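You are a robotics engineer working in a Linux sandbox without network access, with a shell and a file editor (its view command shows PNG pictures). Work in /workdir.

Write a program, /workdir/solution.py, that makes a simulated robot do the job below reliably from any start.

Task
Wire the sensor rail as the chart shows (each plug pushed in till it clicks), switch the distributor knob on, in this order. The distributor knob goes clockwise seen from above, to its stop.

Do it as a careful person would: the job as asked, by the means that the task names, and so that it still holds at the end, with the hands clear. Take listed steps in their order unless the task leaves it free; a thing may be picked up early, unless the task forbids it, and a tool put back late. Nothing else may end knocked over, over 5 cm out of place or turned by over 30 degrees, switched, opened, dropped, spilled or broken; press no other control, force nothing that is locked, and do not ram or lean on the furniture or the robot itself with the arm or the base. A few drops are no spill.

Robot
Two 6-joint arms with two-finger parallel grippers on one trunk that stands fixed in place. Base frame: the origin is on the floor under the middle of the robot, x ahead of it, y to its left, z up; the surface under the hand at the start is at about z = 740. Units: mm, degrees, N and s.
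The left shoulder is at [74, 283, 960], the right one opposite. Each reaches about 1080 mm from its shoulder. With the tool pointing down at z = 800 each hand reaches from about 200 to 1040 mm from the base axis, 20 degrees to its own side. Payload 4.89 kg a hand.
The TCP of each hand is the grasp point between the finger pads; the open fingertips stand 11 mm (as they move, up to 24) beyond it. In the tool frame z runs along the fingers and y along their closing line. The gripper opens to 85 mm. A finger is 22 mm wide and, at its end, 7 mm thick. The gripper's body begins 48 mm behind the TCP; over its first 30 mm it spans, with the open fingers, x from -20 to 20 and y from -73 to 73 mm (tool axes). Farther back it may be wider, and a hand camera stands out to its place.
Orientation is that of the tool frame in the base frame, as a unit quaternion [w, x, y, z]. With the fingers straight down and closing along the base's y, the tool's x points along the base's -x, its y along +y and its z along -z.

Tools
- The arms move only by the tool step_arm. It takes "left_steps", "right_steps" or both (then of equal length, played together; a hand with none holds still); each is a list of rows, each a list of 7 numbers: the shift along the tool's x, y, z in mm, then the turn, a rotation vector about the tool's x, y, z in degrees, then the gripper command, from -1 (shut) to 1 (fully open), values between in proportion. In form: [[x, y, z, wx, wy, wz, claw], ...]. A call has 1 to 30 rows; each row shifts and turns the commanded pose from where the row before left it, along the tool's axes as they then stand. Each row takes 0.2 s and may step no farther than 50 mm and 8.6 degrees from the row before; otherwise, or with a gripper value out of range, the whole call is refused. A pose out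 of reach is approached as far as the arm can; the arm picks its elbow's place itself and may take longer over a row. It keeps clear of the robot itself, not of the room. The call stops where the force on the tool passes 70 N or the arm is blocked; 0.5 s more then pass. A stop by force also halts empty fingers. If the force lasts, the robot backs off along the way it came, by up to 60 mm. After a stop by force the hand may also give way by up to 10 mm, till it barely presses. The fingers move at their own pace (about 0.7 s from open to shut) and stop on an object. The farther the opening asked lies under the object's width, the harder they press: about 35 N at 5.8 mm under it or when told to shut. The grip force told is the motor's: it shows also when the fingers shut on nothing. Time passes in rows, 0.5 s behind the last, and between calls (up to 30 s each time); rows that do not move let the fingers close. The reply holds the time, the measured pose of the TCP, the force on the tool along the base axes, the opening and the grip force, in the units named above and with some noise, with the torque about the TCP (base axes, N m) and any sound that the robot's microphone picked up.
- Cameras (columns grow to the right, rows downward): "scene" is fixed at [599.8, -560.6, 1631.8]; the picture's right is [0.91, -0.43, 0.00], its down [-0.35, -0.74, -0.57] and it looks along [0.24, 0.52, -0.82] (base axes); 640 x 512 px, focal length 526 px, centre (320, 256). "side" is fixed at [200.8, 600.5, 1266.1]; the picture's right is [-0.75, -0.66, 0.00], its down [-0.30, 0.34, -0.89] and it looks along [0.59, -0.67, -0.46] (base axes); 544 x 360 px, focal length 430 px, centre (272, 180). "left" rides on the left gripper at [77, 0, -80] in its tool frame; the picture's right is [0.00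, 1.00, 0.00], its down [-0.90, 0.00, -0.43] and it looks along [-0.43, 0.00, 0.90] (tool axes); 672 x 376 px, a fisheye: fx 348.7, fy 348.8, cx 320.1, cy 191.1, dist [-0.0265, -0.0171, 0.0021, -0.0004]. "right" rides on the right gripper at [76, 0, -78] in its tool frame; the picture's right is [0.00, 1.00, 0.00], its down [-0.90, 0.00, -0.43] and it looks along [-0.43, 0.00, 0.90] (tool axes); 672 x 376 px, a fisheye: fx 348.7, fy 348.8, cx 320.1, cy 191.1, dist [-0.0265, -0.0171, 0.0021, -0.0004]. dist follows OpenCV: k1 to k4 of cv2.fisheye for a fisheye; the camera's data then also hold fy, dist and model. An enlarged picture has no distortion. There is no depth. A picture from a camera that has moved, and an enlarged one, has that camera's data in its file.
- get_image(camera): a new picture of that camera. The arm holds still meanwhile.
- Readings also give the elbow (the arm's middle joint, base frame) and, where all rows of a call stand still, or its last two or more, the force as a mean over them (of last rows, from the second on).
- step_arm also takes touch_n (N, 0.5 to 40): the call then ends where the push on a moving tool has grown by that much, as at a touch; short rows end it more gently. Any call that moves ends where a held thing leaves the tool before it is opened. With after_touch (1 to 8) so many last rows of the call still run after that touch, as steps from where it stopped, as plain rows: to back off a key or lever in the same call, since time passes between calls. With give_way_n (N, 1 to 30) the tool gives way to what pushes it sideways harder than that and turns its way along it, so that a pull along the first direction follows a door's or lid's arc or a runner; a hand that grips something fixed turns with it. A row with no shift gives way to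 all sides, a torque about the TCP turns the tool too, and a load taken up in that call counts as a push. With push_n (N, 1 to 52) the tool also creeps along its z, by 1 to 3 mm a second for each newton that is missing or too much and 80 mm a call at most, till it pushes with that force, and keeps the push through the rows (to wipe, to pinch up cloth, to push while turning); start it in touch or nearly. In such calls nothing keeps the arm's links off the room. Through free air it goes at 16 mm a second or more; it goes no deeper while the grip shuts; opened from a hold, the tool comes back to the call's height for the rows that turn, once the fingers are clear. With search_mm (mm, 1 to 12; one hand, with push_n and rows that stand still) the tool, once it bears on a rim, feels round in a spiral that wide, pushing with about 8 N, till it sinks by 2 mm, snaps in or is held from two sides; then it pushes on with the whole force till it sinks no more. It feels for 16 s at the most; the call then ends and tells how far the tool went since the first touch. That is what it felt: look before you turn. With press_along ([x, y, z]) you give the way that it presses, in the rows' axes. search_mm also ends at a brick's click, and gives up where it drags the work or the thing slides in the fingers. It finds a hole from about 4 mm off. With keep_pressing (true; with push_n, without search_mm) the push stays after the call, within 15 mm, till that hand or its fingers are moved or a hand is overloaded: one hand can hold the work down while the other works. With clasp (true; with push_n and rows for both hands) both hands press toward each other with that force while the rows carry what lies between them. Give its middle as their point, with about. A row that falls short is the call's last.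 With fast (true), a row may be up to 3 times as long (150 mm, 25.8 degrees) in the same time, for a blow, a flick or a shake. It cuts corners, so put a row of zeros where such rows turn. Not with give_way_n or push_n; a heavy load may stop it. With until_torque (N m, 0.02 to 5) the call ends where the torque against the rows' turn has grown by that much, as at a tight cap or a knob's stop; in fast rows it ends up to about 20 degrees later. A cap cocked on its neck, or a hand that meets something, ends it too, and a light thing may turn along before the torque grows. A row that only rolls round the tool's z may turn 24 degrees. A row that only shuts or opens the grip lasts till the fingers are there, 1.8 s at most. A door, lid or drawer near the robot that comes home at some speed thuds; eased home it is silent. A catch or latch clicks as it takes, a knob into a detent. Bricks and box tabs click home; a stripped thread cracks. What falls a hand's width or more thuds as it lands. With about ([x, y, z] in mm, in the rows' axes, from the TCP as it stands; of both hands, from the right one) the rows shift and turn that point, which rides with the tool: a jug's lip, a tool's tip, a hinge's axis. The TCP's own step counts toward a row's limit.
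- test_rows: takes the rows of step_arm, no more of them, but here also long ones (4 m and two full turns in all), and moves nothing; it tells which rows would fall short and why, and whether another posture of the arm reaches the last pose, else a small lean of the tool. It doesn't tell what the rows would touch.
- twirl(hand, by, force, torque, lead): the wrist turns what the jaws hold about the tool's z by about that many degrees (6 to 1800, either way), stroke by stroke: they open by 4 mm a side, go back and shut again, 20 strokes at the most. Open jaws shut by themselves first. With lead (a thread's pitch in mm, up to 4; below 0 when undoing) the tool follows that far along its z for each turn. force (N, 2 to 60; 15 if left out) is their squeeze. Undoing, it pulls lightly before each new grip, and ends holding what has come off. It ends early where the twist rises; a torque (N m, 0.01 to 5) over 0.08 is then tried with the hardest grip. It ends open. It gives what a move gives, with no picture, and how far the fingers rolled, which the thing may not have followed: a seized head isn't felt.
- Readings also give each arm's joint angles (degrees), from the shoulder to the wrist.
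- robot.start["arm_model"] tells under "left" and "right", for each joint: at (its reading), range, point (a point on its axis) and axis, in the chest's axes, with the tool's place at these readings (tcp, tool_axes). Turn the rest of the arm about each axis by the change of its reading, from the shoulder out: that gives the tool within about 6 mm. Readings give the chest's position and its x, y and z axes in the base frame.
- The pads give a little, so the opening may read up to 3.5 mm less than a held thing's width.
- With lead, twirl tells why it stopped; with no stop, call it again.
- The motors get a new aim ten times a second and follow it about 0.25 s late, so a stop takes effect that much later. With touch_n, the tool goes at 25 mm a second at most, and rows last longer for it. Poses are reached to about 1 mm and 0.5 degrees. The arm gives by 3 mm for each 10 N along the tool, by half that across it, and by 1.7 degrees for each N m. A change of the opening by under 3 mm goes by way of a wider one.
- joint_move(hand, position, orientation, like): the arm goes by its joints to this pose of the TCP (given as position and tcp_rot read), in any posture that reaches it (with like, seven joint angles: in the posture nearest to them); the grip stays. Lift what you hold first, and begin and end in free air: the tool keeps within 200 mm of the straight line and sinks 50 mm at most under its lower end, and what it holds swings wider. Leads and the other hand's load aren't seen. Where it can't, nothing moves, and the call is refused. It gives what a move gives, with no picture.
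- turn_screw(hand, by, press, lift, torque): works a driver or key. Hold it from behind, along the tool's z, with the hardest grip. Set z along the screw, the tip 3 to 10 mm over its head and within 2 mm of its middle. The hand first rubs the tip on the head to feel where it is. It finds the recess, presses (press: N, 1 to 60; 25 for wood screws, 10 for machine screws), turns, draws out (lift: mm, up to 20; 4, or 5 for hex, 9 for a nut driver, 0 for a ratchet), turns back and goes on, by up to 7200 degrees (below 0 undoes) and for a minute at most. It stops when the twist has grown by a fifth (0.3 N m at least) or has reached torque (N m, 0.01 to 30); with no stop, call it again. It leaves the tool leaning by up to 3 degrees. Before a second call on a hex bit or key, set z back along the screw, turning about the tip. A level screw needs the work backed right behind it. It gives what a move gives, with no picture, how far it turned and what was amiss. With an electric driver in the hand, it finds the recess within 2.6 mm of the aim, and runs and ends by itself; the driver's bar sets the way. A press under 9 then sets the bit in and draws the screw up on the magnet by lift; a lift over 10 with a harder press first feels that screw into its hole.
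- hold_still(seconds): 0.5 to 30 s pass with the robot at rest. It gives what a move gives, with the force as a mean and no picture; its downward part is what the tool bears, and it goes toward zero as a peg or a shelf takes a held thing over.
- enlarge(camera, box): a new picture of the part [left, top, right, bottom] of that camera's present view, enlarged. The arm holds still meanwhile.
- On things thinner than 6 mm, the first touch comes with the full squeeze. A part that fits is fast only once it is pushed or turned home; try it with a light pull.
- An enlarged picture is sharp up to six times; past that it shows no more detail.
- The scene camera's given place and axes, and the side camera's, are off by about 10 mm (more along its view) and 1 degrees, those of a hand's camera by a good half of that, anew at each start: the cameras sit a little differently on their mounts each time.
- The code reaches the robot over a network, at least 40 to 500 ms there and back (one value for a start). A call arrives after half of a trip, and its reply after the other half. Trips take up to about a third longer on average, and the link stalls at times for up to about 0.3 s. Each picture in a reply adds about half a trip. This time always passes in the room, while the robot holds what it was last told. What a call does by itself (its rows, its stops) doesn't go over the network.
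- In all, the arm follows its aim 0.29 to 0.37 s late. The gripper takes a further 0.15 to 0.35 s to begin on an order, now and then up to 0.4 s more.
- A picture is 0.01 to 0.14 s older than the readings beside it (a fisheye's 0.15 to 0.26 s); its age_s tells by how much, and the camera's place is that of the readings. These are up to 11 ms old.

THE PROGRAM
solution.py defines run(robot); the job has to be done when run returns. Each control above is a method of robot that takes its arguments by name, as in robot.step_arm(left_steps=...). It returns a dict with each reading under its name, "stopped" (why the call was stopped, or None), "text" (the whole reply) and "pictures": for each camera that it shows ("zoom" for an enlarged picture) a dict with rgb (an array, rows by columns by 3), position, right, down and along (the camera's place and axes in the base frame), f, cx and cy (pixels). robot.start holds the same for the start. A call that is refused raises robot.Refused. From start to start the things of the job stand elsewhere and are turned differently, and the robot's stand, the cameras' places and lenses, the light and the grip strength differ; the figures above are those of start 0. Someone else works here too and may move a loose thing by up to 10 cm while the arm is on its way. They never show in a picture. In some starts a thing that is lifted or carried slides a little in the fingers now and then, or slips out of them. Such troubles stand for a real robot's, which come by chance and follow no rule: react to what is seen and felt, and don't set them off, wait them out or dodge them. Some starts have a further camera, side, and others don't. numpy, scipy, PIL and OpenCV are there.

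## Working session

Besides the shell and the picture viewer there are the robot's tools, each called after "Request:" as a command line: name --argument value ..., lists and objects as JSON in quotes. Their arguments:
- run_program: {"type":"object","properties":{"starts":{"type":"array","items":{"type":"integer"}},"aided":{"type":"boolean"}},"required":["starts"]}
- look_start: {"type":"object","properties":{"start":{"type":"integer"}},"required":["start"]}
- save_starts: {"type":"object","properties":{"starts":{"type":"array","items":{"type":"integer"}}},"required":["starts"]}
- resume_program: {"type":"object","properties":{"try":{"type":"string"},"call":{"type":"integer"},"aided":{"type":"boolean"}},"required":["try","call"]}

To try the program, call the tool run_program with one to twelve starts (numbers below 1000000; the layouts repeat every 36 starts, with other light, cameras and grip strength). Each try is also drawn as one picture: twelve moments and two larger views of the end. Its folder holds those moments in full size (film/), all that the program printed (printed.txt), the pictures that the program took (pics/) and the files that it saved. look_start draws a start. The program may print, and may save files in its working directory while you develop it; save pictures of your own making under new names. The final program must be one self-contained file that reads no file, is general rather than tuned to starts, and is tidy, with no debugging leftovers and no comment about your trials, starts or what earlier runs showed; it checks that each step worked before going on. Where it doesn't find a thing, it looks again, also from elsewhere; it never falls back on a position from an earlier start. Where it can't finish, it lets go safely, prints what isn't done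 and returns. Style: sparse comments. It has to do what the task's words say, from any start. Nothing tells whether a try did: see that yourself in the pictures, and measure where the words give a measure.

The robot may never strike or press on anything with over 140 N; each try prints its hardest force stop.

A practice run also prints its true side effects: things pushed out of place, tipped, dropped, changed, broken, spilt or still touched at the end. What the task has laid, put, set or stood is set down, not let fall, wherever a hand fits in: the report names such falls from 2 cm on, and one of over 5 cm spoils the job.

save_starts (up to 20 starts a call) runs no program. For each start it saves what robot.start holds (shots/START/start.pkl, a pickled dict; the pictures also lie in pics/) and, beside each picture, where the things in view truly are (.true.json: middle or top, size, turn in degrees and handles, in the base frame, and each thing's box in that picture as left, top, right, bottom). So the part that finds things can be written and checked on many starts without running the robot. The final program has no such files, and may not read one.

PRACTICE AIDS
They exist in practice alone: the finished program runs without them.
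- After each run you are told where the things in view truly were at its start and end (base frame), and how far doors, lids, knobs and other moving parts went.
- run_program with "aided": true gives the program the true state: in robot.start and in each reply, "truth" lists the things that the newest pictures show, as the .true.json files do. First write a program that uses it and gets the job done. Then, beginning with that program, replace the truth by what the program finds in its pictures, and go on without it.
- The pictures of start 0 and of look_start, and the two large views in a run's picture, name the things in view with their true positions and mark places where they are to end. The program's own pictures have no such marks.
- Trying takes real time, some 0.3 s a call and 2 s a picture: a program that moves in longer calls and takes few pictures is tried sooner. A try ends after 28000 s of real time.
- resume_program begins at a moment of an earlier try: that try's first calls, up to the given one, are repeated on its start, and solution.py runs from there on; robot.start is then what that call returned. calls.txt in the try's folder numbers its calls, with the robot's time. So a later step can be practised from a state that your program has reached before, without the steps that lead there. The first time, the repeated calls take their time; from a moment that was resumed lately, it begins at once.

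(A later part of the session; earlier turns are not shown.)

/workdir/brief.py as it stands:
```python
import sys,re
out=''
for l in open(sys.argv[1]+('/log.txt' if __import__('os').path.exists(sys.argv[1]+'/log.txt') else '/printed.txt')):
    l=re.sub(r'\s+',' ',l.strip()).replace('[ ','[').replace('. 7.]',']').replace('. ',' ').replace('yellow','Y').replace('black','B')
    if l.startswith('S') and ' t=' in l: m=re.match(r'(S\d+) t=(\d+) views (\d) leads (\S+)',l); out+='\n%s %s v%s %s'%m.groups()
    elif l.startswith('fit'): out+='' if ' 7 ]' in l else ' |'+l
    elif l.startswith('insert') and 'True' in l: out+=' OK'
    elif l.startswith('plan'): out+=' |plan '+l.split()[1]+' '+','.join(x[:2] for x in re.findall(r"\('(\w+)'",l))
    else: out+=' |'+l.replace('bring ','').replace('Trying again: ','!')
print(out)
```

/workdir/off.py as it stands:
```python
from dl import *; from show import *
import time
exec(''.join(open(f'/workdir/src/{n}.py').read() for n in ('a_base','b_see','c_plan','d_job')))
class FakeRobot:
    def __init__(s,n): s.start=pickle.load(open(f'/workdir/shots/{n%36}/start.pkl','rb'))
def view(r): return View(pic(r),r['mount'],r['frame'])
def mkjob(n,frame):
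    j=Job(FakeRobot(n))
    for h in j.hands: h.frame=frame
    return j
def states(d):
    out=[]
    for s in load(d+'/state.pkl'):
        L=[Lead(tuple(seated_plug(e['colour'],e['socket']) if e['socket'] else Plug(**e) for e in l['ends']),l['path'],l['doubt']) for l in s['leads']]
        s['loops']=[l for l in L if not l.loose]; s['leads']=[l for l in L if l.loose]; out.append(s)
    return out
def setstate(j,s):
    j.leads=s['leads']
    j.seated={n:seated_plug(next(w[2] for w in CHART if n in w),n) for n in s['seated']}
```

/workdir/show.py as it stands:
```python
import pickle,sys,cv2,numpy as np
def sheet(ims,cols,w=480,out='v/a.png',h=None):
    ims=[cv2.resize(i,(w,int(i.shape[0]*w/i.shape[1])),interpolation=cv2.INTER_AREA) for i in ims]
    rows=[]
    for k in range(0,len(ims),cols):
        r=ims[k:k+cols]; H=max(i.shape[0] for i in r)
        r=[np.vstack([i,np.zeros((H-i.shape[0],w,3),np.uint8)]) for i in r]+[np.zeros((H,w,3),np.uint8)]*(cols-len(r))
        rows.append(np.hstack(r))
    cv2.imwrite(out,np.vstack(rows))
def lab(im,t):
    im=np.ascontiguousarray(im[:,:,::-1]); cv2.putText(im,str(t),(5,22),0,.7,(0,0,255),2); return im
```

Request:
run_program --starts '[113,111,15,17,21,22]' --aided true

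```text
start 113: the program ran to its end; ended at 1141 s after 444 calls; force stops 0; side effects: none; picture: runs/021_start113/film.png
truly, at the start (base frame, mm): yellow lead middle [674.0, 106.0, 743.0]; yellow plug middle [795.0, 119.0, 747.0], turned 60.0 degrees; yellow plug middle [786.0, 57.0, 747.0], turned -81.0 degrees; yellow lead middle [667.0, -136.0, 743.0]; yellow plug middle [787.0, -118.0, 747.0], turned 62.0 degrees; yellow plug middle [780.0, -180.0, 747.0], turned -78.0 degrees; black lead middle [649.0, -13.0, 743.0]; black plug middle [769.0, 7.0, 747.0], turned 64.0 degrees; black plug middle [764.0, -55.0, 747.0], turned -77.0 degrees; black lead middle [588.0, -337.0, 743.0]; black plug middle [709.0, -394.0, 747.0], turned -121.0 degrees; black plug middle [647.0, -429.0, 747.0], turned 55.0 degrees; yellow lead middle [677.0, 261.0, 743.0]; yellow plug middle [791.0, 303.0, 747.0], turned 74.0 degrees; yellow plug middle [797.0, 241.0, 747.0], turned -67.0 degrees; yellow lead middle [600.0, -291.0, 746.0]
truly, at the end (base frame, mm): yellow lead middle [709.0, 66.0, 762.0]; yellow plug middle [823.0, 130.0, 785.0], turned 72.0 degrees; yellow plug middle [823.0, 5.0, 784.0], turned 82.0 degrees; yellow lead middle [724.0, -268.0, 763.0]; yellow plug middle [823.0, -146.0, 785.0], turned -86.0 degrees; yellow plug middle [823.0, -390.0, 785.0], turned 16.0 degrees; black lead middle [715.0, -23.0, 764.0]; black plug middle [822.0, 70.0, 786.0], turned -97.0 degrees; black plug middle [823.0, -116.0, 785.0], turned 73.0 degrees; black lead middle [714.0, -176.0, 764.0]; black plug middle [823.0, -85.0, 785.0], turned -33.0 degrees; black plug middle [823.0, -270.0, 784.0], turned 82.0 degrees; yellow lead middle [717.0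, 82.0, 769.0]; yellow plug middle [823.0, 190.0, 785.0], turned -76.0 degrees; yellow plug middle [823.0, -25.0, 785.0], turned -70.0 degrees; yellow lead middle [711.0, -259.0, 765.0]
EXP drop across [-113. -317.  356.]
Trying again: the lead slipped out of the fingers.
EXP drop plug [-76. -72.  99.]
Trying again: the lead slipped out of the fingers.
EXP drop plug [-67. 293.  98.]
Trying again: the lead slipped out of the fingers.
The rail is wired and the distributor is on.

start 111: the program ran to its end; ended at 1216 s after 470 calls; force stops 0; side effects: none; picture: runs/021_start111/film.png
truly, at the start (base frame, mm): yellow lead middle [703.0, 119.0, 746.0]; yellow plug middle [800.0, 193.0, 747.0], turned 113.0 degrees; yellow plug middle [828.0, 129.0, 747.0], turned -141.0 degrees; yellow lead middle [736.0, -117.0, 743.0]; yellow plug middle [858.0, -108.0, 747.0], turned 59.0 degrees; yellow plug middle [846.0, -169.0, 747.0], turned -82.0 degrees; black lead middle [718.0, 106.0, 744.0]; black plug middle [833.0, 64.0, 747.0], turned 58.0 degrees; black plug middle [793.0, 8.0, 747.0], turned 50.0 degrees; black lead middle [668.0, -427.0, 743.0]; black plug middle [767.0, -355.0, 747.0], turned 90.0 degrees; black plug middle [789.0, -413.0, 747.0], turned -51.0 degrees; yellow lead middle [590.0, 213.0, 742.0]; yellow plug middle [700.0, 267.0, 747.0], turned -78.0 degrees; yellow plug middle [712.0, 206.0, 747.0], turned -78.0 degrees; yellow lead middle [661.0, -184.0, 743.0]
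truly, at the end (base frame, mm): yellow lead middle [769.0, 131.0, 763.0]; yellow plug middle [873.0, 239.0, 785.0], turned -88.0 degrees; yellow plug middle [873.0, 24.0, 785.0], turned -72.0 degrees; yellow lead middle [773.0, -220.0, 762.0]; yellow plug middle [872.0, -97.0, 785.0], turned -42.0 degrees; yellow plug middle [872.0, -340.0, 783.0], turned -18.0 degrees; black lead middle [765.0, -127.0, 763.0]; black plug middle [873.0, -35.0, 785.0], turned -88.0 degrees; black plug middle [873.0, -220.0, 785.0], turned 89.0 degrees; black lead middle [764.0, 25.0, 765.0]; black plug middle [873.0, 120.0, 785.0], turned -87.0 degrees; black plug middle [872.0, -65.0, 784.0], turned -46.0 degrees; yellow lead middle [759.0, 116.0, 763.0]; yellow plug middle [873.0, 180.0, 785.0], turned -86.0 degrees; yellow plug middle [873.0, 55.0, 785.0], turned -75.0 degrees; yellow lead middle [759.0, -216.0, 764.0]
EXP drop plug [ -52. -180.   96.]
Trying again: the lead slipped out of the fingers.
EXP drop up [-260. -393.  184.]
Trying again: the lead slipped out of the fingers.
EXP drop plug [-148.  177.  102.]
Trying again: the lead slipped out of the fingers.
The rail is wired and the distributor is on.

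start 15: the program ran to its end; ended at 1103 s after 408 calls; force stops 0; side effects: none; picture: runs/021_start15/film.png
truly, at the start (base frame, mm): yellow lead middle [583.0, 165.0, 743.0]; yellow plug middle [680.0, 238.0, 747.0], turned 98.0 degrees; yellow plug middle [704.0, 181.0, 747.0], turned -46.0 degrees; yellow lead middle [643.0, -90.0, 743.0]; yellow plug middle [747.0, -26.0, 747.0], turned 86.0 degrees; yellow plug middle [765.0, -85.0, 747.0], turned -55.0 degrees; black lead middle [589.0, 83.0, 743.0]; black plug middle [703.0, 127.0, 747.0], turned -22.0 degrees; black plug middle [710.0, 65.0, 747.0], turned -68.0 degrees; black lead middle [652.0, -387.0, 743.0]; black plug middle [756.0, -323.0, 747.0], turned 86.0 degrees; black plug middle [774.0, -382.0, 747.0], turned -55.0 degrees; yellow lead middle [561.0, 370.0, 743.0]; yellow plug middle [683.0, 379.0, 747.0], turned 58.0 degrees; yellow plug middle [671.0, 318.0, 747.0], turned -83.0 degrees; yellow lead middle [649.0, -232.0, 743.0]
truly, at the end (base frame, mm): yellow lead middle [669.0, 180.0, 764.0]; yellow plug middle [773.0, 290.0, 785.0], turned -87.0 degrees; yellow plug middle [773.0, 75.0, 784.0], turned -44.0 degrees; yellow lead middle [659.0, -169.0, 763.0]; yellow plug middle [773.0, -105.0, 785.0], turned -88.0 degrees; yellow plug middle [773.0, -230.0, 785.0], turned -70.0 degrees; black lead middle [665.0, 77.0, 762.0]; black plug middle [773.0, 169.0, 784.0], turned -45.0 degrees; black plug middle [773.0, -15.0, 785.0], turned 86.0 degrees; black lead middle [665.0, -79.0, 763.0]; black plug middle [773.0, 15.0, 785.0], turned -86.0 degrees; black plug middle [773.0, -170.0, 784.0], turned -46.0 degrees; yellow lead middle [659.0, 166.0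, 764.0]; yellow plug middle [773.0, 230.0, 785.0], turned -89.0 degrees; yellow plug middle [773.0, 105.0, 784.0], turned -49.0 degrees; yellow lead middle [675.0, -168.0, 764.0]
EXP drop plug [ -99. -157.   99.]
Trying again: the lead slipped out of the fingers.
EXP drop across [-167.  -64.  311.]
Trying again: the lead slipped out of the fingers.
EXP drop plug [-82. 149.  99.]
Trying again: the lead slipped out of the fingers.
The rail is wired and the distributor is on.

start 17: the program ran to its end; ended at 1178 s after 464 calls; force stops 0; side effects: none; picture: runs/021_start17/film.png
truly, at the start (base frame, mm): yellow lead middle [536.0, 4.0, 743.0]; yellow plug middle [647.0, 55.0, 747.0], turned 79.0 degrees; yellow plug middle [658.0, -6.0, 747.0], turned -62.0 degrees; yellow lead middle [545.0, -206.0, 743.0]; yellow plug middle [663.0, -174.0, 747.0], turned 69.0 degrees; yellow plug middle [663.0, -236.0, 747.0], turned -71.0 degrees; black lead middle [488.0, -93.0, 743.0]; black plug middle [600.0, -47.0, 747.0], turned 76.0 degrees; black plug middle [608.0, -108.0, 747.0], turned -64.0 degrees; black lead middle [526.0, -490.0, 743.0]; black plug middle [644.0, -458.0, 747.0], turned 69.0 degrees; black plug middle [644.0, -520.0, 747.0], turned -72.0 degrees; yellow lead middle [474.0, 242.0, 743.0]; yellow plug middle [589.0, 201.0, 747.0], turned 35.0 degrees; yellow plug middle [554.0, 150.0, 747.0], turned -106.0 degrees; yellow lead middle [406.0, -328.0, 743.0]
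truly, at the end (base frame, mm): yellow lead middle [559.0, 18.0, 764.0]; yellow plug middle [673.0, 80.0, 785.0], turned -55.0 degrees; yellow plug middle [673.0, -45.0, 785.0], turned 92.0 degrees; yellow lead middle [571.0, -324.0, 761.0]; yellow plug middle [668.0, -198.0, 783.0], turned -61.0 degrees; yellow plug middle [673.0, -440.0, 785.0], turned 80.0 degrees; black lead middle [565.0, -228.0, 763.0]; black plug middle [673.0, -135.0, 785.0], turned -89.0 degrees; black plug middle [673.0, -320.0, 785.0], turned 66.0 degrees; black lead middle [614.0, -283.0, 780.0]; black plug middle [565.0, -374.0, 750.0], turned -150.0 degrees; black plug middle [587.0, -399.0, 760.0], turned -143.0 degrees; yellow lead middle [474.0, 242.0, 743.0]; yellow plug middle [589.0, 201.0, 747.0], turned 35.0 degrees; yellow plug middle [554.0, 150.0, 747.0], turned -106.0 degrees; yellow lead middle [560.0, -318.0, 760.0]
EXP drop plug [-113.  -49.  101.]
Trying again: the lead slipped out of the fingers.
EXP drop plug [-58. 135.  99.]
Trying again: the lead slipped out of the fingers.
EXP drop across [-101. -200.  311.]
Trying again: the lead slipped out of the fingers.
Trying again: the lead cannot be lifted.
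Trying again: a cable lies in the fingers' way.
Trying again: a cable lies in the fingers' way.
Trying again: the plug cannot be grasped.
Trying again: the cable is not where it was.
Trying again: the cable is not where it was.
Trying again: the fingers met something on their way down.
Trying again: the cable is not where it was.
Trying again: the fingers met something on their way down.
Trying again: the cable is not where it was.
Trying again: the fingers met something on their way down.
Trying again: the cable is not where it was.
Trying again: the cable is not where it was.
Trying again: the fingers closed to 6.9 mm.
Giving up: the wiring could not be finished. Not done: the lead from CLAMP to PORT 2, the lead from LIFT to PORT 5, switching the distributor on.

start 21: the program ran to its end; ended at 2596 s after 1243 calls; force stops 0; side effects: none; picture: runs/021_start21/film.png
truly, at the start (base frame, mm): yellow lead middle [591.0, 21.0, 744.0]; yellow plug middle [705.0, 83.0, 747.0], turned -75.0 degrees; yellow plug middle [703.0, 22.0, 747.0], turned -70.0 degrees; yellow lead middle [528.0, -210.0, 743.0]; yellow plug middle [630.0, -145.0, 747.0], turned 101.0 degrees; yellow plug middle [649.0, -204.0, 747.0], turned -71.0 degrees; black lead middle [620.0, -63.0, 744.0]; black plug middle [739.0, -82.0, 747.0], turned 68.0 degrees; black plug middle [717.0, -139.0, 747.0], turned 65.0 degrees; black lead middle [574.0, -499.0, 743.0]; black plug middle [660.0, -413.0, 747.0], turned 99.0 degrees; black plug middle [692.0, -466.0, 747.0], turned -42.0 degrees; yellow lead middle [637.0, 251.0, 743.0]; yellow plug middle [749.0, 201.0, 747.0], turned 30.0 degrees; yellow plug middle [710.0, 153.0, 747.0], turned -111.0 degrees;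 yellow lead middle [565.0, -354.0, 743.0]
truly, at the end (base frame, mm): yellow lead middle [660.0, 19.0, 767.0]; yellow plug middle [773.0, 80.0, 785.0], turned 88.0 degrees; yellow plug middle [773.0, -45.0, 785.0], turned 62.0 degrees; yellow lead middle [673.0, -318.0, 769.0]; yellow plug middle [773.0, -195.0, 785.0], turned -88.0 degrees; yellow plug middle [773.0, -440.0, 785.0], turned 29.0 degrees; black lead middle [664.0, -228.0, 764.0]; black plug middle [773.0, -135.0, 785.0], turned -86.0 degrees; black plug middle [773.0, -320.0, 785.0], turned -91.0 degrees; black lead middle [665.0, -74.0, 763.0]; black plug middle [773.0, 20.0, 785.0], turned -88.0 degrees; black plug middle [773.0, -165.0, 784.0], turned 58.0 degrees; yellow lead middle [638.0, -42.0, 756.0]; yellow plug middle [729.0, -46.0, 747.0], turned -91.0 degrees; yellow plug middle [773.0, -75.0, 785.0], turned -65.0 degrees; yellow lead middle [659.0, -319.0, 762.0]
EXP drop plug [ -76. -132.   99.]
Trying again: the lead slipped out of the fingers.
EXP drop up [-255. -372.  185.]
Trying again: the lead slipped out of the fingers.
EXP drop plug [-102.  236.   97.]
Trying again: the lead slipped out of the fingers.
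Trying again: a cable lies in the fingers' way.
Trying again: a cable lies in the fingers' way.
Trying again: a cable lies in the fingers' way.
Trying again: a cable lies in the fingers' way.
Trying again: a cable lies in the fingers' way.
Trying again: a cable lies in the fingers' way.
Trying again: a cable lies in the fingers' way.
Trying again: neither the plug nor its cable can be grasped.
Trying again: neither the plug nor its cable can be grasped.
Trying again: neither the plug nor its cable can be grasped.
Trying again: neither the plug nor its cable can be grasped.
Trying again: neither the plug nor its cable can be grasped.
Trying again: neither the plug nor its cable can be grasped.
Trying again: the lead could not be carried to its place.
Trying again: the lead could not be carried to its place.
Trying again: the lead could not be carried to its place.
The plug in STOP has come out.
Trying again: the cable is not where it was.
Trying again: the cable is not where it was.
Trying again: a cable lies in the fingers' way.
Trying again: neither the plug nor its cable can be grasped.
Trying again: the cable is not where it was.
Trying again: a cable lies in the fingers' way.
Trying again: a cable lies in the fingers' way.
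Trying again: a cable lies in the fingers' way.
Trying again: a cable lies in the fingers' way.
Trying again: a cable lies in the fingers' way.
Trying again: a cable lies in the fingers' way.
Trying again: neither the plug nor its cable can be grasped.
Trying again: the cable is not where it was.
Trying again: a cable lies in the fingers' way.
Trying again: the cable is not where it was.
Giving up: the wiring could not be finished. Not done: the lead from CLAMP to PORT 2, switching the distributor on.

start 22: the program ran to its end; ended at 1535 s after 708 calls; force stops 0; side effects: none; picture: runs/021_start22/film.png
truly, at the start (base frame, mm): yellow lead middle [609.0, 175.0, 743.0]; yellow plug middle [715.0, 242.0, 747.0], turned -64.0 degrees; yellow plug middle [725.0, 188.0, 747.0], turned 109.0 degrees; yellow lead middle [655.0, -93.0, 743.0]; yellow plug middle [759.0, -29.0, 747.0], turned -62.0 degrees; yellow plug middle [777.0, -88.0, 747.0], turned 95.0 degrees; black lead middle [619.0, 66.0, 743.0]; black plug middle [726.0, 118.0, 747.0], turned -75.0 degrees; black plug middle [743.0, 66.0, 747.0], turned 96.0 degrees; black lead middle [600.0, -338.0, 743.0]; black plug middle [708.0, -281.0, 747.0], turned 82.0 degrees; black plug middle [722.0, -341.0, 747.0], turned -59.0 degrees; yellow lead middle [694.0, 358.0, 743.0]; yellow plug middle [812.0, 391.0, 747.0], turned 70.0 degrees; yellow plug middle [813.0, 329.0, 747.0], turned -71.0 degrees; yellow lead middle [585.0, -193.0, 743.0]
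truly, at the end (base frame, mm): yellow lead middle [709.0, 167.0, 762.0]; yellow plug middle [823.0, 230.0, 784.0], turned -36.0 degrees; yellow plug middle [823.0, 105.0, 784.0], turned -65.0 degrees; yellow lead middle [709.0, -175.0, 767.0]; yellow plug middle [823.0, -105.0, 785.0], turned -87.0 degrees; yellow plug middle [823.0, -230.0, 785.0], turned -64.0 degrees; black lead middle [715.0, -81.0, 766.0]; black plug middle [823.0, 15.0, 785.0], turned -88.0 degrees; black plug middle [823.0, -170.0, 785.0], turned -80.0 degrees; black lead middle [807.0, -101.0, 795.0]; black plug middle [706.0, -110.0, 748.0], turned 133.0 degrees; black plug middle [719.0, -186.0, 750.0], turned 150.0 degrees; yellow lead middle [718.0, 182.0, 767.0]; yellow plug middle [823.0, 290.0, 785.0], turned -90.0 degrees; yellow plug middle [823.0, 75.0, 784.0], turned -21.0 degrees; yellow lead middle [724.0, -161.0, 769.0]
EXP drop across [-120. -134.  311.]
Trying again: the lead slipped out of the fingers.
EXP drop plug [-77.  29.  99.]
Trying again: the lead slipped out of the fingers.
EXP drop plug [-52. 215. 100.]
Trying again: the lead slipped out of the fingers.
Trying again: the plug cannot be grasped.
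Trying again: the plug cannot be grasped.
Trying again: the plug cannot be grasped.
Trying again: the plug cannot be grasped.
Trying again: the plug cannot be grasped.
Trying again: the plug cannot be grasped.
Trying again: the plug cannot be grasped.
Trying again: the plug cannot be grasped.
Trying again: the plug cannot be grasped.
Trying again: the plug cannot be grasped.
Trying again: the plug cannot be grasped.
Trying again: the plug cannot be grasped.
Trying again: the plug cannot be grasped.
Trying again: the plug cannot be grasped.
Trying again: the plug cannot be grasped.
Giving up: the wiring could not be finished. Not done: the lead from LIFT to PORT 5, switching the distributor on.
```

```bash
cd /workdir; pgrep -f t24; cut -c1-200 v/o1.txt v/o2.txt | sed 's/_start/:/; s/, /,/g' | tr -d "'" | grep -v "^020:11\|^019:19"
```

```text
018:19 6 v1/1 4/4 [] NEW [b1[(-111,-375,1.13),(-86,-442,1.19)]] OLD [b12[(-111,-375,0.65),(-98,-444,0.41)]] []
018:19 7 v1/1 4/4 [] NEW [b1[(-113,-377,1.05),(-88,-442,1.15)]] OLD [b16[(-113,-375,0.61),(-104,-446,0.39)]] []
018:19 14 v1/1 2/2 [] NEW [b1[(-113,-377,1.17),(-88,-444,1.17)]] OLD [b20[(-113,-377,0.64),(-100,-446,0.4)]] []
018:4 3 v1/1 5/5 [] NEW [b2[(-20,-291,1.06),(-2,-351,1.08)]] OLD [b24[(-10,-276,0.41),(-2,-351,0.53)]] []
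018:4 4 v1/1 4/4 [] NEW [b2[(-20,-291,0.98),(-2,-351,1.0)]] OLD [b15[(-10,-278,0.43),(-2,-353,0.53)]] []
018:4 5 v1/1 4/4 [] NEW [b3[(-20,-291,1.0),(0,-351,1.0)]] OLD [b20[(-22,-293,0.45),(3,-340,0.41)]] []
018:4 6 v1/1 4/4 [] NEW [b2[(-20,-291,0.99),(-2,-351,1.03)]] OLD [b20[(-10,-278,0.41),(-2,-353,0.5)]] []
018:4 8 v1/1 3/3 [] NEW [b2[(-20,-291,0.97),(-2,-351,1.03)]] OLD [b24[(-10,-278,0.43),(-2,-351,0.51)]] []
018:4 9 v1/1 3/3 [] NEW [b3[(-20,-291,1.0),(0,-351,1.02)]] OLD [b16[(-10,-278,0.43),(0,-351,0.51)]] []
018:4 10 v1/1 3/3 [] NEW [b2[(-20,-293,0.98),(-2,-351,0.98)]] OLD [b15[(-12,-278,0.42),(-2,-353,0.52)]] []
018:4 11 v1/1 2/2 [] NEW [b2[(-20,-291,1.02),(-2,-351,1.03)]] OLD [b18[(-8,-276,0.4),(0,-351,0.52)]] []
Counter({n: 157,diff: 44,unsure: 3}) [-1.14235076  0.64615779  6.16627989 11.1770566 ]
Counter({n: 144,diff: 8,unsure: 0}) [-0.95566326  0.47446981  5.77842427  9.60695927]
```

```bash
cd /workdir; for s in 17 22; do python brief.py runs/021_start$s | cut -c1-190 | grep -B2 -A4 "across"; echo; done; python brief.py runs/021_start22 | cut -c1-150 | sed -n '8,30p'
```

```text
S9 568 v1 3/3 |plug Y [-30 143] 0 -> PORT 1 |EXP drop plug [-58 135 99.] |!the lead slipped out of the fingers.
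S10 611 v1 3/3 |plug Y [-30 122] -12 -> PORT 1 OK
S11 657 v1 2/2 |plan 3.23 LI,CL |relay B [-128 -340.] at 0 -> [-287 118.] |EXP drop across [-101 -200 311.] |!the lead slipped out of the fingers.
S12 710 v1 2/2 |plan 3.12 LI,CL |!the lead cannot be lifted.
S13 724 v1 2/2 |plan 12.3 LI,CL |plug B [-123 -228] -96 -> PORT 5 |!a cable lies in the fingers' way.
S14 743 v1 2/2 |plan 12.85 LI,CL |plug B [-98 -258] -132 -> LIFT |!a cable lies in the fingers' way.
S15 764 v1 2/2 |plan 21.3 LI,CL |plug B [-123 -228] -96 -> PORT 5 |!the plug cannot be grasped.

S1 130 v1 6/6 |plan 4.36 PA,EJ,TO,LI,ST,CL |plug Y [-60 -88] 12 -> PART OK
S2 185 v1 6/6 |plug Y [-68 -44] 48 -> PORT 8 OK
S3 231 v1 5/5 |plan 4.18 EJ,TO,LI,ST,CL |relay B [-205 -331.] at 0 -> [-317 -42.] |EXP drop across [-120 -134 311.] |!the lead slipped out of the fingers.
S4 307 v4 5/5 |plan 15.55 EJ,TO,ST,CL,LI |plug B [-96 65] 12 -> EJECT OK
S5 385 v4 5/5 |plug B [-119 88] 72 -> PORT 4 |EXP drop plug [-77 29 99.] |!the lead slipped out of the fingers.
S6 442 v4 5/5 |plug B [-62 35] 48 -> PORT 4 OK
S7 508 v4 4/4 |plan 15.23 TO,ST,CL,LI |relay Y [-209 -443.] at 0 -> [-317 -302.]

S6 442 v4 5/5 |plug B [-62 35] 48 -> PORT 4 OK
S7 508 v4 4/4 |plan 15.23 TO,ST,CL,LI |relay Y [-209 -443.] at 0 -> [-317 -302.]
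S8 587 v4 4/4 |plan 14.22 TO,ST,CL,LI |plug Y [-126 -261] 0 -> PORT 6 OK
S9 663 v4 4/4 |plug Y [-116 -321] -60 -> TOOL OK
S10 731 v4 3/3 |plan 13.68 ST,CL,LI |plug Y [-112 189] 24 -> PORT 1 OK
S11 798 v4 3/3 |plug Y [-22 192] 12 -> STOP |EXP drop plug [-52 215 100.] |!the lead slipped out of the fingers.
S12 853 v4 3/3 |plug Y [-27 221] 24 -> STOP OK
S13 918 v4 2/2 |plan 13.44 CL,LI |plug Y [-26 328] 0 -> PORT 2 OK
S14 996 v4 2/2 |plug Y [-52 314] 48 -> CLAMP OK
S15 1060 v4 1/1 |plan 12.7 LI |plug B [506 408] 1 -> LIFT |!the plug cannot be grasped.
S16 1093 v4 1/1 |plan 12.7 LI |plug B [508 409] 1 -> LIFT |!the plug cannot be grasped.
S17 1127 v4 1/1 |plan 12.71 LI |plug B [510 409] 1 -> LIFT |!the plug cannot be grasped.
S18 1162 v4 1/1 |plan 12.76 LI |plug B [535 464] -1 -> LIFT |!the plug cannot be grasped.
S19 1194 v4 1/1 |plan 12.7 LI |plug B [506 408] 1 -> LIFT |!the plug cannot be grasped.
S20 1224 v4 1/1 |plan 12.71 LI |plug B [510 409] 1 -> LIFT |!the plug cannot be grasped.
S21 1254 v4 1/1 |plan 12.7 LI |plug B [506 405] 1 -> LIFT |!the plug cannot be grasped.
S22 1285 v4 1/1 |plan 12.71 LI |plug B [512 409] 1 -> LIFT |!the plug cannot be grasped.
S23 1315 v4 1/1 |plan 12.7 LI |plug B [508 409] 1 -> LIFT |!the plug cannot be grasped.
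S24 1346 v4 1/1 |plan 12.7 LI |plug B [506 405] 1 -> LIFT |!the plug cannot be grasped.
S25 1379 v4 1/1 |plan 12.71 LI |plug B [510 411] 1 -> LIFT |!the plug cannot be grasped.
S26 1413 v4 1/1 |plan 12.7 LI |plug B [504 411] 0 -> LIFT |!the plug cannot be grasped.
S27 1448 v4 1/1 |plan 12.76 LI |plug B [541 444] 0 -> LIFT |!the plug cannot be grasped.
S28 1482 v4 1/1 |plan 12.77 LI |plug B [537 469] 2 -> LIFT |!the plug cannot be grasped.
```

```bash
cd /workdir; python brief.py runs/021_start21 | cut -c1-170 | sed -n '12,62p'
```

```text
S10 538 v1 3/3 |plan 3.09 LI,ST,CL |relay B [-230 -358.] at 0 -> [-317 78.]
S11 596 v1 3/3 |plan 1.72 LI,ST,CL |plug B [-128 28] 0 -> PORT 5 OK
S12 644 v1 3/3 |plug B [-116 137] 48 -> LIFT OK
S13 689 v1 2/2 |plan 1.55 ST,CL |plug Y [-122 182] 12 -> PORT 1 OK
S14 733 v1 2/2 |plug Y [-120 264] 48 -> STOP |EXP drop plug [-102 236 97.] |!the lead slipped out of the fingers.
S15 764 v1 2/2 |plug Y [-49 268] 36 -> STOP OK
S16 804 v1 1/1 |plan 1.36 CL |relay Y [-127 381.] at 0 -> [-287 318.]
S17 858 v1 1/1 |plan 0.4 CL |plug Y [-96 278] 0 -> PORT 2 OK
S18 908 v1 1/1 |drag Y [-28 176] 12 |cable Y [-103 121.] at -16 -> [] |down [-108 280] 60
S19 946 v1 1/1 |drag Y [-21 165] 24 |cable Y [-99 105.] at -16 -> [] |down [-108 280] 60
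S20 1007 v4 1/1 |drag Y [-19 152] 12 |cable Y [-100 102.] at -20 -> [] |down [-108 280] 60
S21 1042 v1 1/1 |drag Y [-22 135] 0 |cable Y [-103 99.] at -16 -> [] |!a cable lies in the fingers' way.
S22 1056 v1 1/1 |drag Y [-22 135] 0 |cable Y [-102 99.] at -32 -> [] |down [-108 280] 60
S23 1092 v1 1/1 |drag Y [-35 165] 24 |cable Y [-107 110.] at -28 -> [] |!a cable lies in the fingers' way.
S24 1104 v1 1/1 |drag Y [-35 165] 24 |cable Y [-107 110.] at -40 -> [] |down [-170 302] 80
S25 1155 v3 1/1 |drag Y [-69 161] 24 |cable Y [-120 103.] at -40 -> [] |!a cable lies in the fingers' way.
S26 1173 v1 1/1 |drag Y [-67 163] 24 |cable Y [-120 104.] at -56 -> [] |down [-108 280] 60
S27 1215 v2 1/1 |drag Y [-55 163] 24 |cable Y [-116 115.] at -40 -> [] |!a cable lies in the fingers' way.
S28 1227 v1 1/1 |drag Y [-51 165] 24 |cable Y [-113 116.] at -16 -> [] |!a cable lies in the fingers' way.
S29 1243 v1 1/1 |drag Y [-51 165] 24 |cable Y [-114 116.] at -56 -> [] |down [-108 280] 60
S30 1300 v4 1/1 |drag Y [-52 139] 0 |cable Y [-116 112.] at -44 -> [] |!a cable lies in the fingers' way.
S31 1317 v2 1/1 |drag Y [-54 138] 12 |cable Y [-116 111.] at -40 -> [] |!a cable lies in the fingers' way.
S32 1335 v2 1/1 |drag Y [-54 138] 12 |cable Y [-116 111.] at -56 -> [] |down [-108 280] 60
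S33 1394 v4 1/1 |drag Y [-37 221] 5 |!neither the plug nor its cable can be grasped.
S34 1427 v4 1/1 |drag Y [-38 214] -9 |!neither the plug nor its cable can be grasped.
S35 1460 v4 1/1 |drag Y [-36 223] 5 |!neither the plug nor its cable can be grasped.
S36 1492 v4 1/1 |drag Y [-36 221] 3 |!neither the plug nor its cable can be grasped.
S37 1523 v4 1/1 |drag Y [-37 221] 5 |!neither the plug nor its cable can be grasped.
S38 1556 v4 1/1 |drag Y [-37 221] 5 |!neither the plug nor its cable can be grasped.
S39 1590 v4 1/1 |drag Y [-35 223] 6 |cable Y [-101 150.] at -92 -> [] |down [-108 280] 60 |!the lead could not be carried to its place.
S40 1646 v4 1/1 |drag Y [-38 219] 4 |cable Y [-102 149.] at -116 -> [] |down [-268 294] 110 |!the lead could not be carried to its place.
S41 1702 v4 1/1 |drag Y [-36 220] 5 |cable Y [-101 149.] at -116 -> [] |down [-268 294] 110 |!the lead could not be carried to its place.
S42 1757 v4 1/1 |drag Y [-38 221] 4 |cable Y [-102 149.] at -124 -> [] |down [-252 299] 105 |feel ['PART', 'PORT 8', 'TOOL', 'PORT 6', 'EJECT', 'PORT 4', 'PORT 5', 'LIFT'
S43 1979 v3 2/2 |plug Y [-248 317] 108 -> STOP OK
S44 2057 v4 1/1 |drag Y [-62 102] -12 |cable Y [-119 105.] at -40 -> [] |!the cable is not where it was.
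S45 2095 v4 1/1 |drag Y [-62 102] -12 |cable Y [-119 105.] at -48 -> [] |!the cable is not where it was.
S46 2132 v4 1/1 |drag Y [-58 105] 0 |cable Y [-117 104.] at -64 -> [] |!a cable lies in the fingers' way.
S47 2168 v4 1/1 |drag Y [-62 102] -12 |!neither the plug nor its cable can be grasped.
S48 2202 v4 1/1 |drag Y [-62 102] -12 |cable Y [-120 105.] at -40 -> [] |!the cable is not where it was.
S49 2240 v4 1/1 |drag Y [-62 102] -12 |cable Y [-119 105.] at -56 -> [] |!a cable lies in the fingers' way.
S50 2277 v4 1/1 |drag Y [-62 102] -12 |cable Y [-120 105.] at -160 -> [] |!a cable lies in the fingers' way.
S51 2315 v4 1/1 |drag Y [-58 105] 0 |cable Y [-117 104.] at -120 -> [] |!a cable lies in the fingers' way.
S52 2352 v4 1/1 |drag Y [-62 102] -12 |cable Y [-119 106.] at -136 -> [] |!a cable lies in the fingers' way.
S53 2389 v4 1/1 |drag Y [-62 102] -12 |cable Y [-119 105.] at -96 -> [] |!a cable lies in the fingers' way.
S54 2427 v4 1/1 |drag Y [-62 102] -12 |cable Y [-119 105.] at -80 -> [] |!a cable lies in the fingers' way.
S55 2463 v4 1/1 |drag Y [-62 102] -12 |!neither the plug nor its cable can be grasped.
S56 2497 v4 1/1 |drag Y [-62 102] -12 |cable Y [-119 105.] at -40 -> [] |!the cable is not where it was.
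S57 2535 v4 1/1 |drag Y [-62 102] -12 |cable Y [-120 106.] at -136 -> [] |!a cable lies in the fingers' way.
S58 2573 v4 1/1 |drag Y [-62 102] -12 |cable Y [-121 106.] at -44 -> [] |!the cable is not where it was. |Giving up: the wiring could not be finished Not done: the lead f
```

```bash
cd /workdir; cat > tops2.py <<'E'
import sys
from show import *
ims=[]
for a in sys.argv[2:]:
    d,ks=a.split(':')
    for k in ks.split(','): ims.append(lab(cv2.imread(f'runs/{d}/top{int(k):02d}.jpg')[20:470,180:1060,::-1],d.split('start')[1]+':'+k))
cols=int(sys.argv[1]); sheet(ims,cols,w=min(880,1800//cols))
E
python tops2.py 2 021_start21:17,18,19,22,26,33 021_start17:12 021_start22:4
```

```text
(no output)
```

View /workdir/v/a.png

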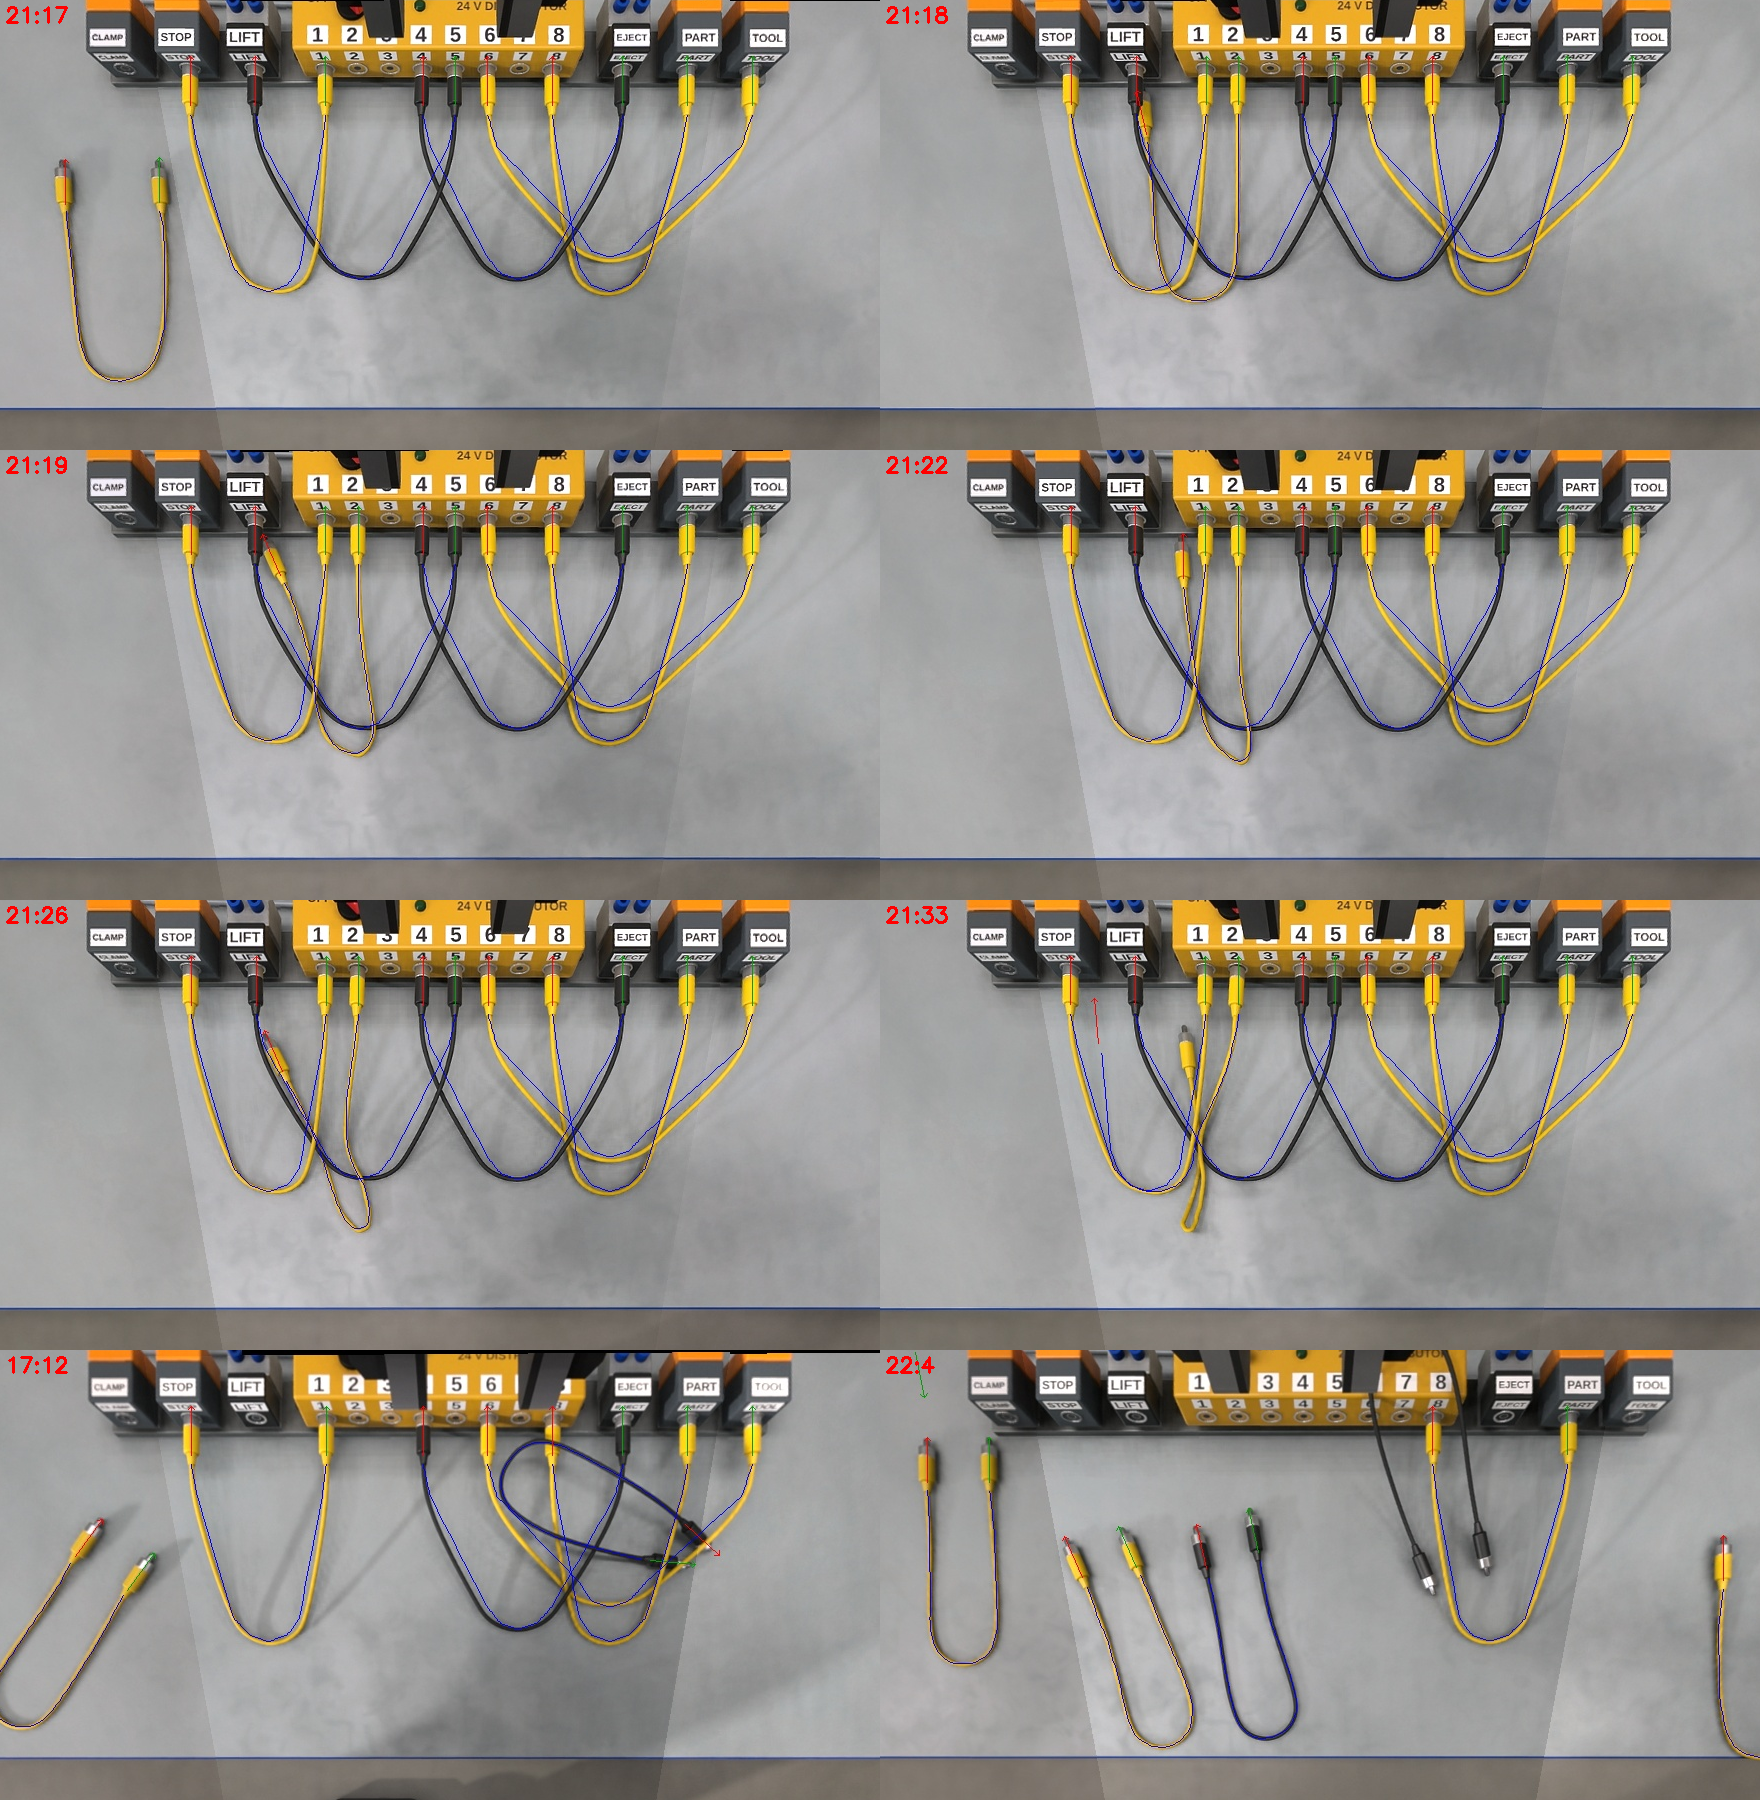

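```bash
cd /workdir; awk '$2>858 && $2<945' runs/021_start21/trace.txt | cut -c1-150; cat mkresume.py; cat t14.py | head -30; grep -n "step_arm" runs/021_start21/calls.txt | sed -n '1,2p' | cut -c1-200
```

```text
357 864.5 r hover<take_plug [719.2, 125.8, 883.1] F [-0.1, -0.5, 0.4] o 22.6 0.1
359 866.6 r hover<take_plug [721.6, 43.2, 884.6] F [-0.7, 0.5, 0.9] o 22.6 0.0
361 869.5 r close_on<take_plug [666.8, 125.0, 827.4] F [-0.1, 0.8, 0.4] o 22.6 0.1
362 870.5 r trim<close_on [665.7, 125.4, 825.6] F [0.4, -1.0, 0.2] o 22.6 0.0
363 873.7 r close_on<take_plug [679.7, 125.8, 771.6] F [0.5, 0.2, -0.1] o 22.6 0.0
364 876.2 r close_on<take_plug [681.4, 126.5, 766.0] F [0.7, 1.1, 0.5] o 22.6 0.2 stopped in row 9 (right hand): the force on the tool changed by as m
365 877.5 r grip<close_on [681.2, 126.5, 766.3] F [-0.6, -0.3, 0.7] o 13.5 31.0
366 889.9 r haul<_drop_haul [738.5, -75.1, 838.7] F [0.0, -0.1, 0.0] o 13.5 30.6
367 892.1 r push_in<plug_in [737.7, -75.7, 803.6] F [0.1, -0.6, -0.7] o 13.5 30.4
368 893.1 r trim<push_in [737.9, -74.7, 803.6] F [-0.5, -0.2, -0.5] o 13.5 30.6
369 894.0 r trim<push_in [737.8, -74.6, 804.8] F [0.3, -0.6, -0.2] o 13.5 30.6
370 895.0 r trim<push_in [737.3, -75.5, 804.6] F [-0.2, 0.8, -1.1] o 13.5 30.4
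371 896.2 r push_in<plug_in [745.5, -75.6, 805.2] F [0.1, 0.2, 0.5] o 13.5 30.3
372 902.0 r push_in<plug_in [761.7, -75.2, 804.8] F [-1.9, -0.5, -0.9] o 13.5 31.1 heard: snap stopped in row 25 (right hand): the force on the tool c
373 903.9 r let_go<plug_in [761.6, -75.2, 805.6] F [-0.7, 0.2, -0.8] o 18.2 0.1
374 905.7 r let_go<plug_in [742.2, -75.3, 872.6] F [-0.9, 0.5, 0.5] o 18.2 0.2
375 908.5 r view_from<_dev_vf [584.1, -151.5, 1214.2] F [-0.6, -0.5, 1.0] o 18.2 0.1
379 916.7 r hover<take_cable [581.1, 38.4, 864.2] F [0.7, 0.8, 0.3] o 21.8 0.0
381 918.5 r close_on<take_cable [579.2, -28.1, 827.1] F [-0.2, -0.4, -0.3] o 16.3 0.0
382 921.7 r close_on<take_cable [580.2, -28.2, 770.1] F [-0.5, 0.5, -0.3] o 16.3 0.0
383 924.2 r close_on<take_cable [579.2, -27.4, 764.3] F [-0.4, 0.9, 0.8] o 16.3 0.0 stopped in row 9 (right hand): the force on the tool changed by as
384 925.6 r grip<close_on [579.2, -27.4, 764.4] F [-0.3, -0.2, -0.1] o 3.8 30.9
385 928.7 r drag<advance [579.2, -86.2, 771.7] F [0.5, -0.5, -0.1] o 3.8 30.5
386 933.5 r haul<_drop_haul [577.6, -51.0, 836.1] F [1.0, -0.2, -0.7] o 3.8 31.3
387 937.0 r put_down<drag [577.5, -50.1, 771.9] F [0.9, 0.1, -0.1] o 3.8 31.0
388 939.9 r put_down<drag [577.6, -50.2, 764.1] F [0.4, 0.1, 0.7] o 3.8 30.6 stopped in row 10 (right hand): the force on the tool changed by as much 
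389 941.2 r let_go<put_down [577.6, -50.2, 764.1] F [-0.8, 0.1, -0.4] o 18.2 0.1
390 943.0 r let_go<put_down [577.0, -50.6, 834.6] F [-0.4, 0.0, 0.2] o 18.2 0.1
# usage: mkresume.py runs/NNN_startS n  -> src/x_resume.py, prints the call number just before survey n
from off import *
import sys,re,base64,zlib
d,n=sys.argv[1],int(sys.argv[2]); S=states(d); L=load(d+'/log.pkl'); s=int(d.split('start')[1])
st=pickle.load(open(f'shots/{s%36}/start.pkl','rb'))
rec={side:[r for r in L if r['side']==side][-1] for side in ('left','right')}
hands={}
for side in rec:
    h=Hand(FakeRobot(s),side); r=[r for r in L if r['side']==side and r['tag']=='find_rail' or r['side']==side and r['tag']=='calibrate'][0]
    hands[side]=dict(mount=rec[side]['mount'],frame=rec[side]['frame'])
small={k:v for k,v in st.items() if k not in('pictures','truth')}
small['pictures']={k:dict(st['pictures'][k],rgb=np.zeros_like(st['pictures'][k]['rgb'])) for k in ('left','right')}
blob=base64.b64encode(zlib.compress(pickle.dumps((small,hands,S[n]['seated'])))).decode()
open('src/x_resume.py','w').write('''
import base64, zlib
_START, _HANDS, _SEATED = pickle.loads(zlib.decompress(base64.b64decode("%s")))
_init = Job.__init__
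def _resumed_init(self, robot):
    robot.start = _START; _init(self, robot)
    now = robot.hold_still(seconds=0.5)
    for h in self.hands:
        h._read(now); h.aim = h.measured; h.mount, h.frame = _HANDS[h.side]['mount'], _HANDS[h.side]['frame']
    self.seated = {n: seated_plug(next(w[2] for w in CHART if n in w), n) for n in _SEATED}
Job.__init__ = _resumed_init; Job.prepare = lambda self: None
'''%blob)
t=S[n]['clock']; print(t,[l[:80] for l in open(d+'/calls.txt') if re.search(r'\b%d\.\d'%int(t),l)][:3])
from off import *
import glob
rows=[]
for d in sorted(glob.glob('runs/01[1458]_start*')+glob.glob('runs/019*')+glob.glob('runs/02*')):
    try: S=states(d)
    except Exception: continue
    for a,b in itertools.pairwise(S):
        new=set(b['seated'])-set(a['seated'])
        if len(new)!=1: continue
        s=new.pop()
        if partner_of(s) in a['seated']: continue
        wire=next(w for w in CHART if s in w); k=wire_sockets(wire).index(s)
        half=[l for l in b['leads'] if len(l.loose)==1]
        gone=[l for l in a['leads'] if not any(m.has(l.ends[0]) and m.has(l.ends[1]) for m in b['leads']) and l.colour==wire[2]]
        if len(half)!=1 or len(gone)!=1: continue
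        p0,f0,p1=gone[0].ends[1-k],gone[0].ends[k],half[0].loose[0]; sg=2*k-1; y=SOCKETS[s]
        e=trailing(p0,s)
        rows.append((round(sg*(p0.position[1]-y)),round(p0.position[0]),round(sg*p0.yaw),'first',round(sg*(f0.position[1]-y)),round(f0.position[0]),'->',round(sg*(p1.position[1]-y)),round(p1.position[0]),round(sg*p1.yaw),'model',round(sg*(e.position[1]-y)),round(e.position[0]),round(sg*e.yaw),len(a['loops']),d[5:]))
for r in sorted(rows): print(*r)
1:1 3.2 s step_arm
2:2 5.2 s step_arm
```

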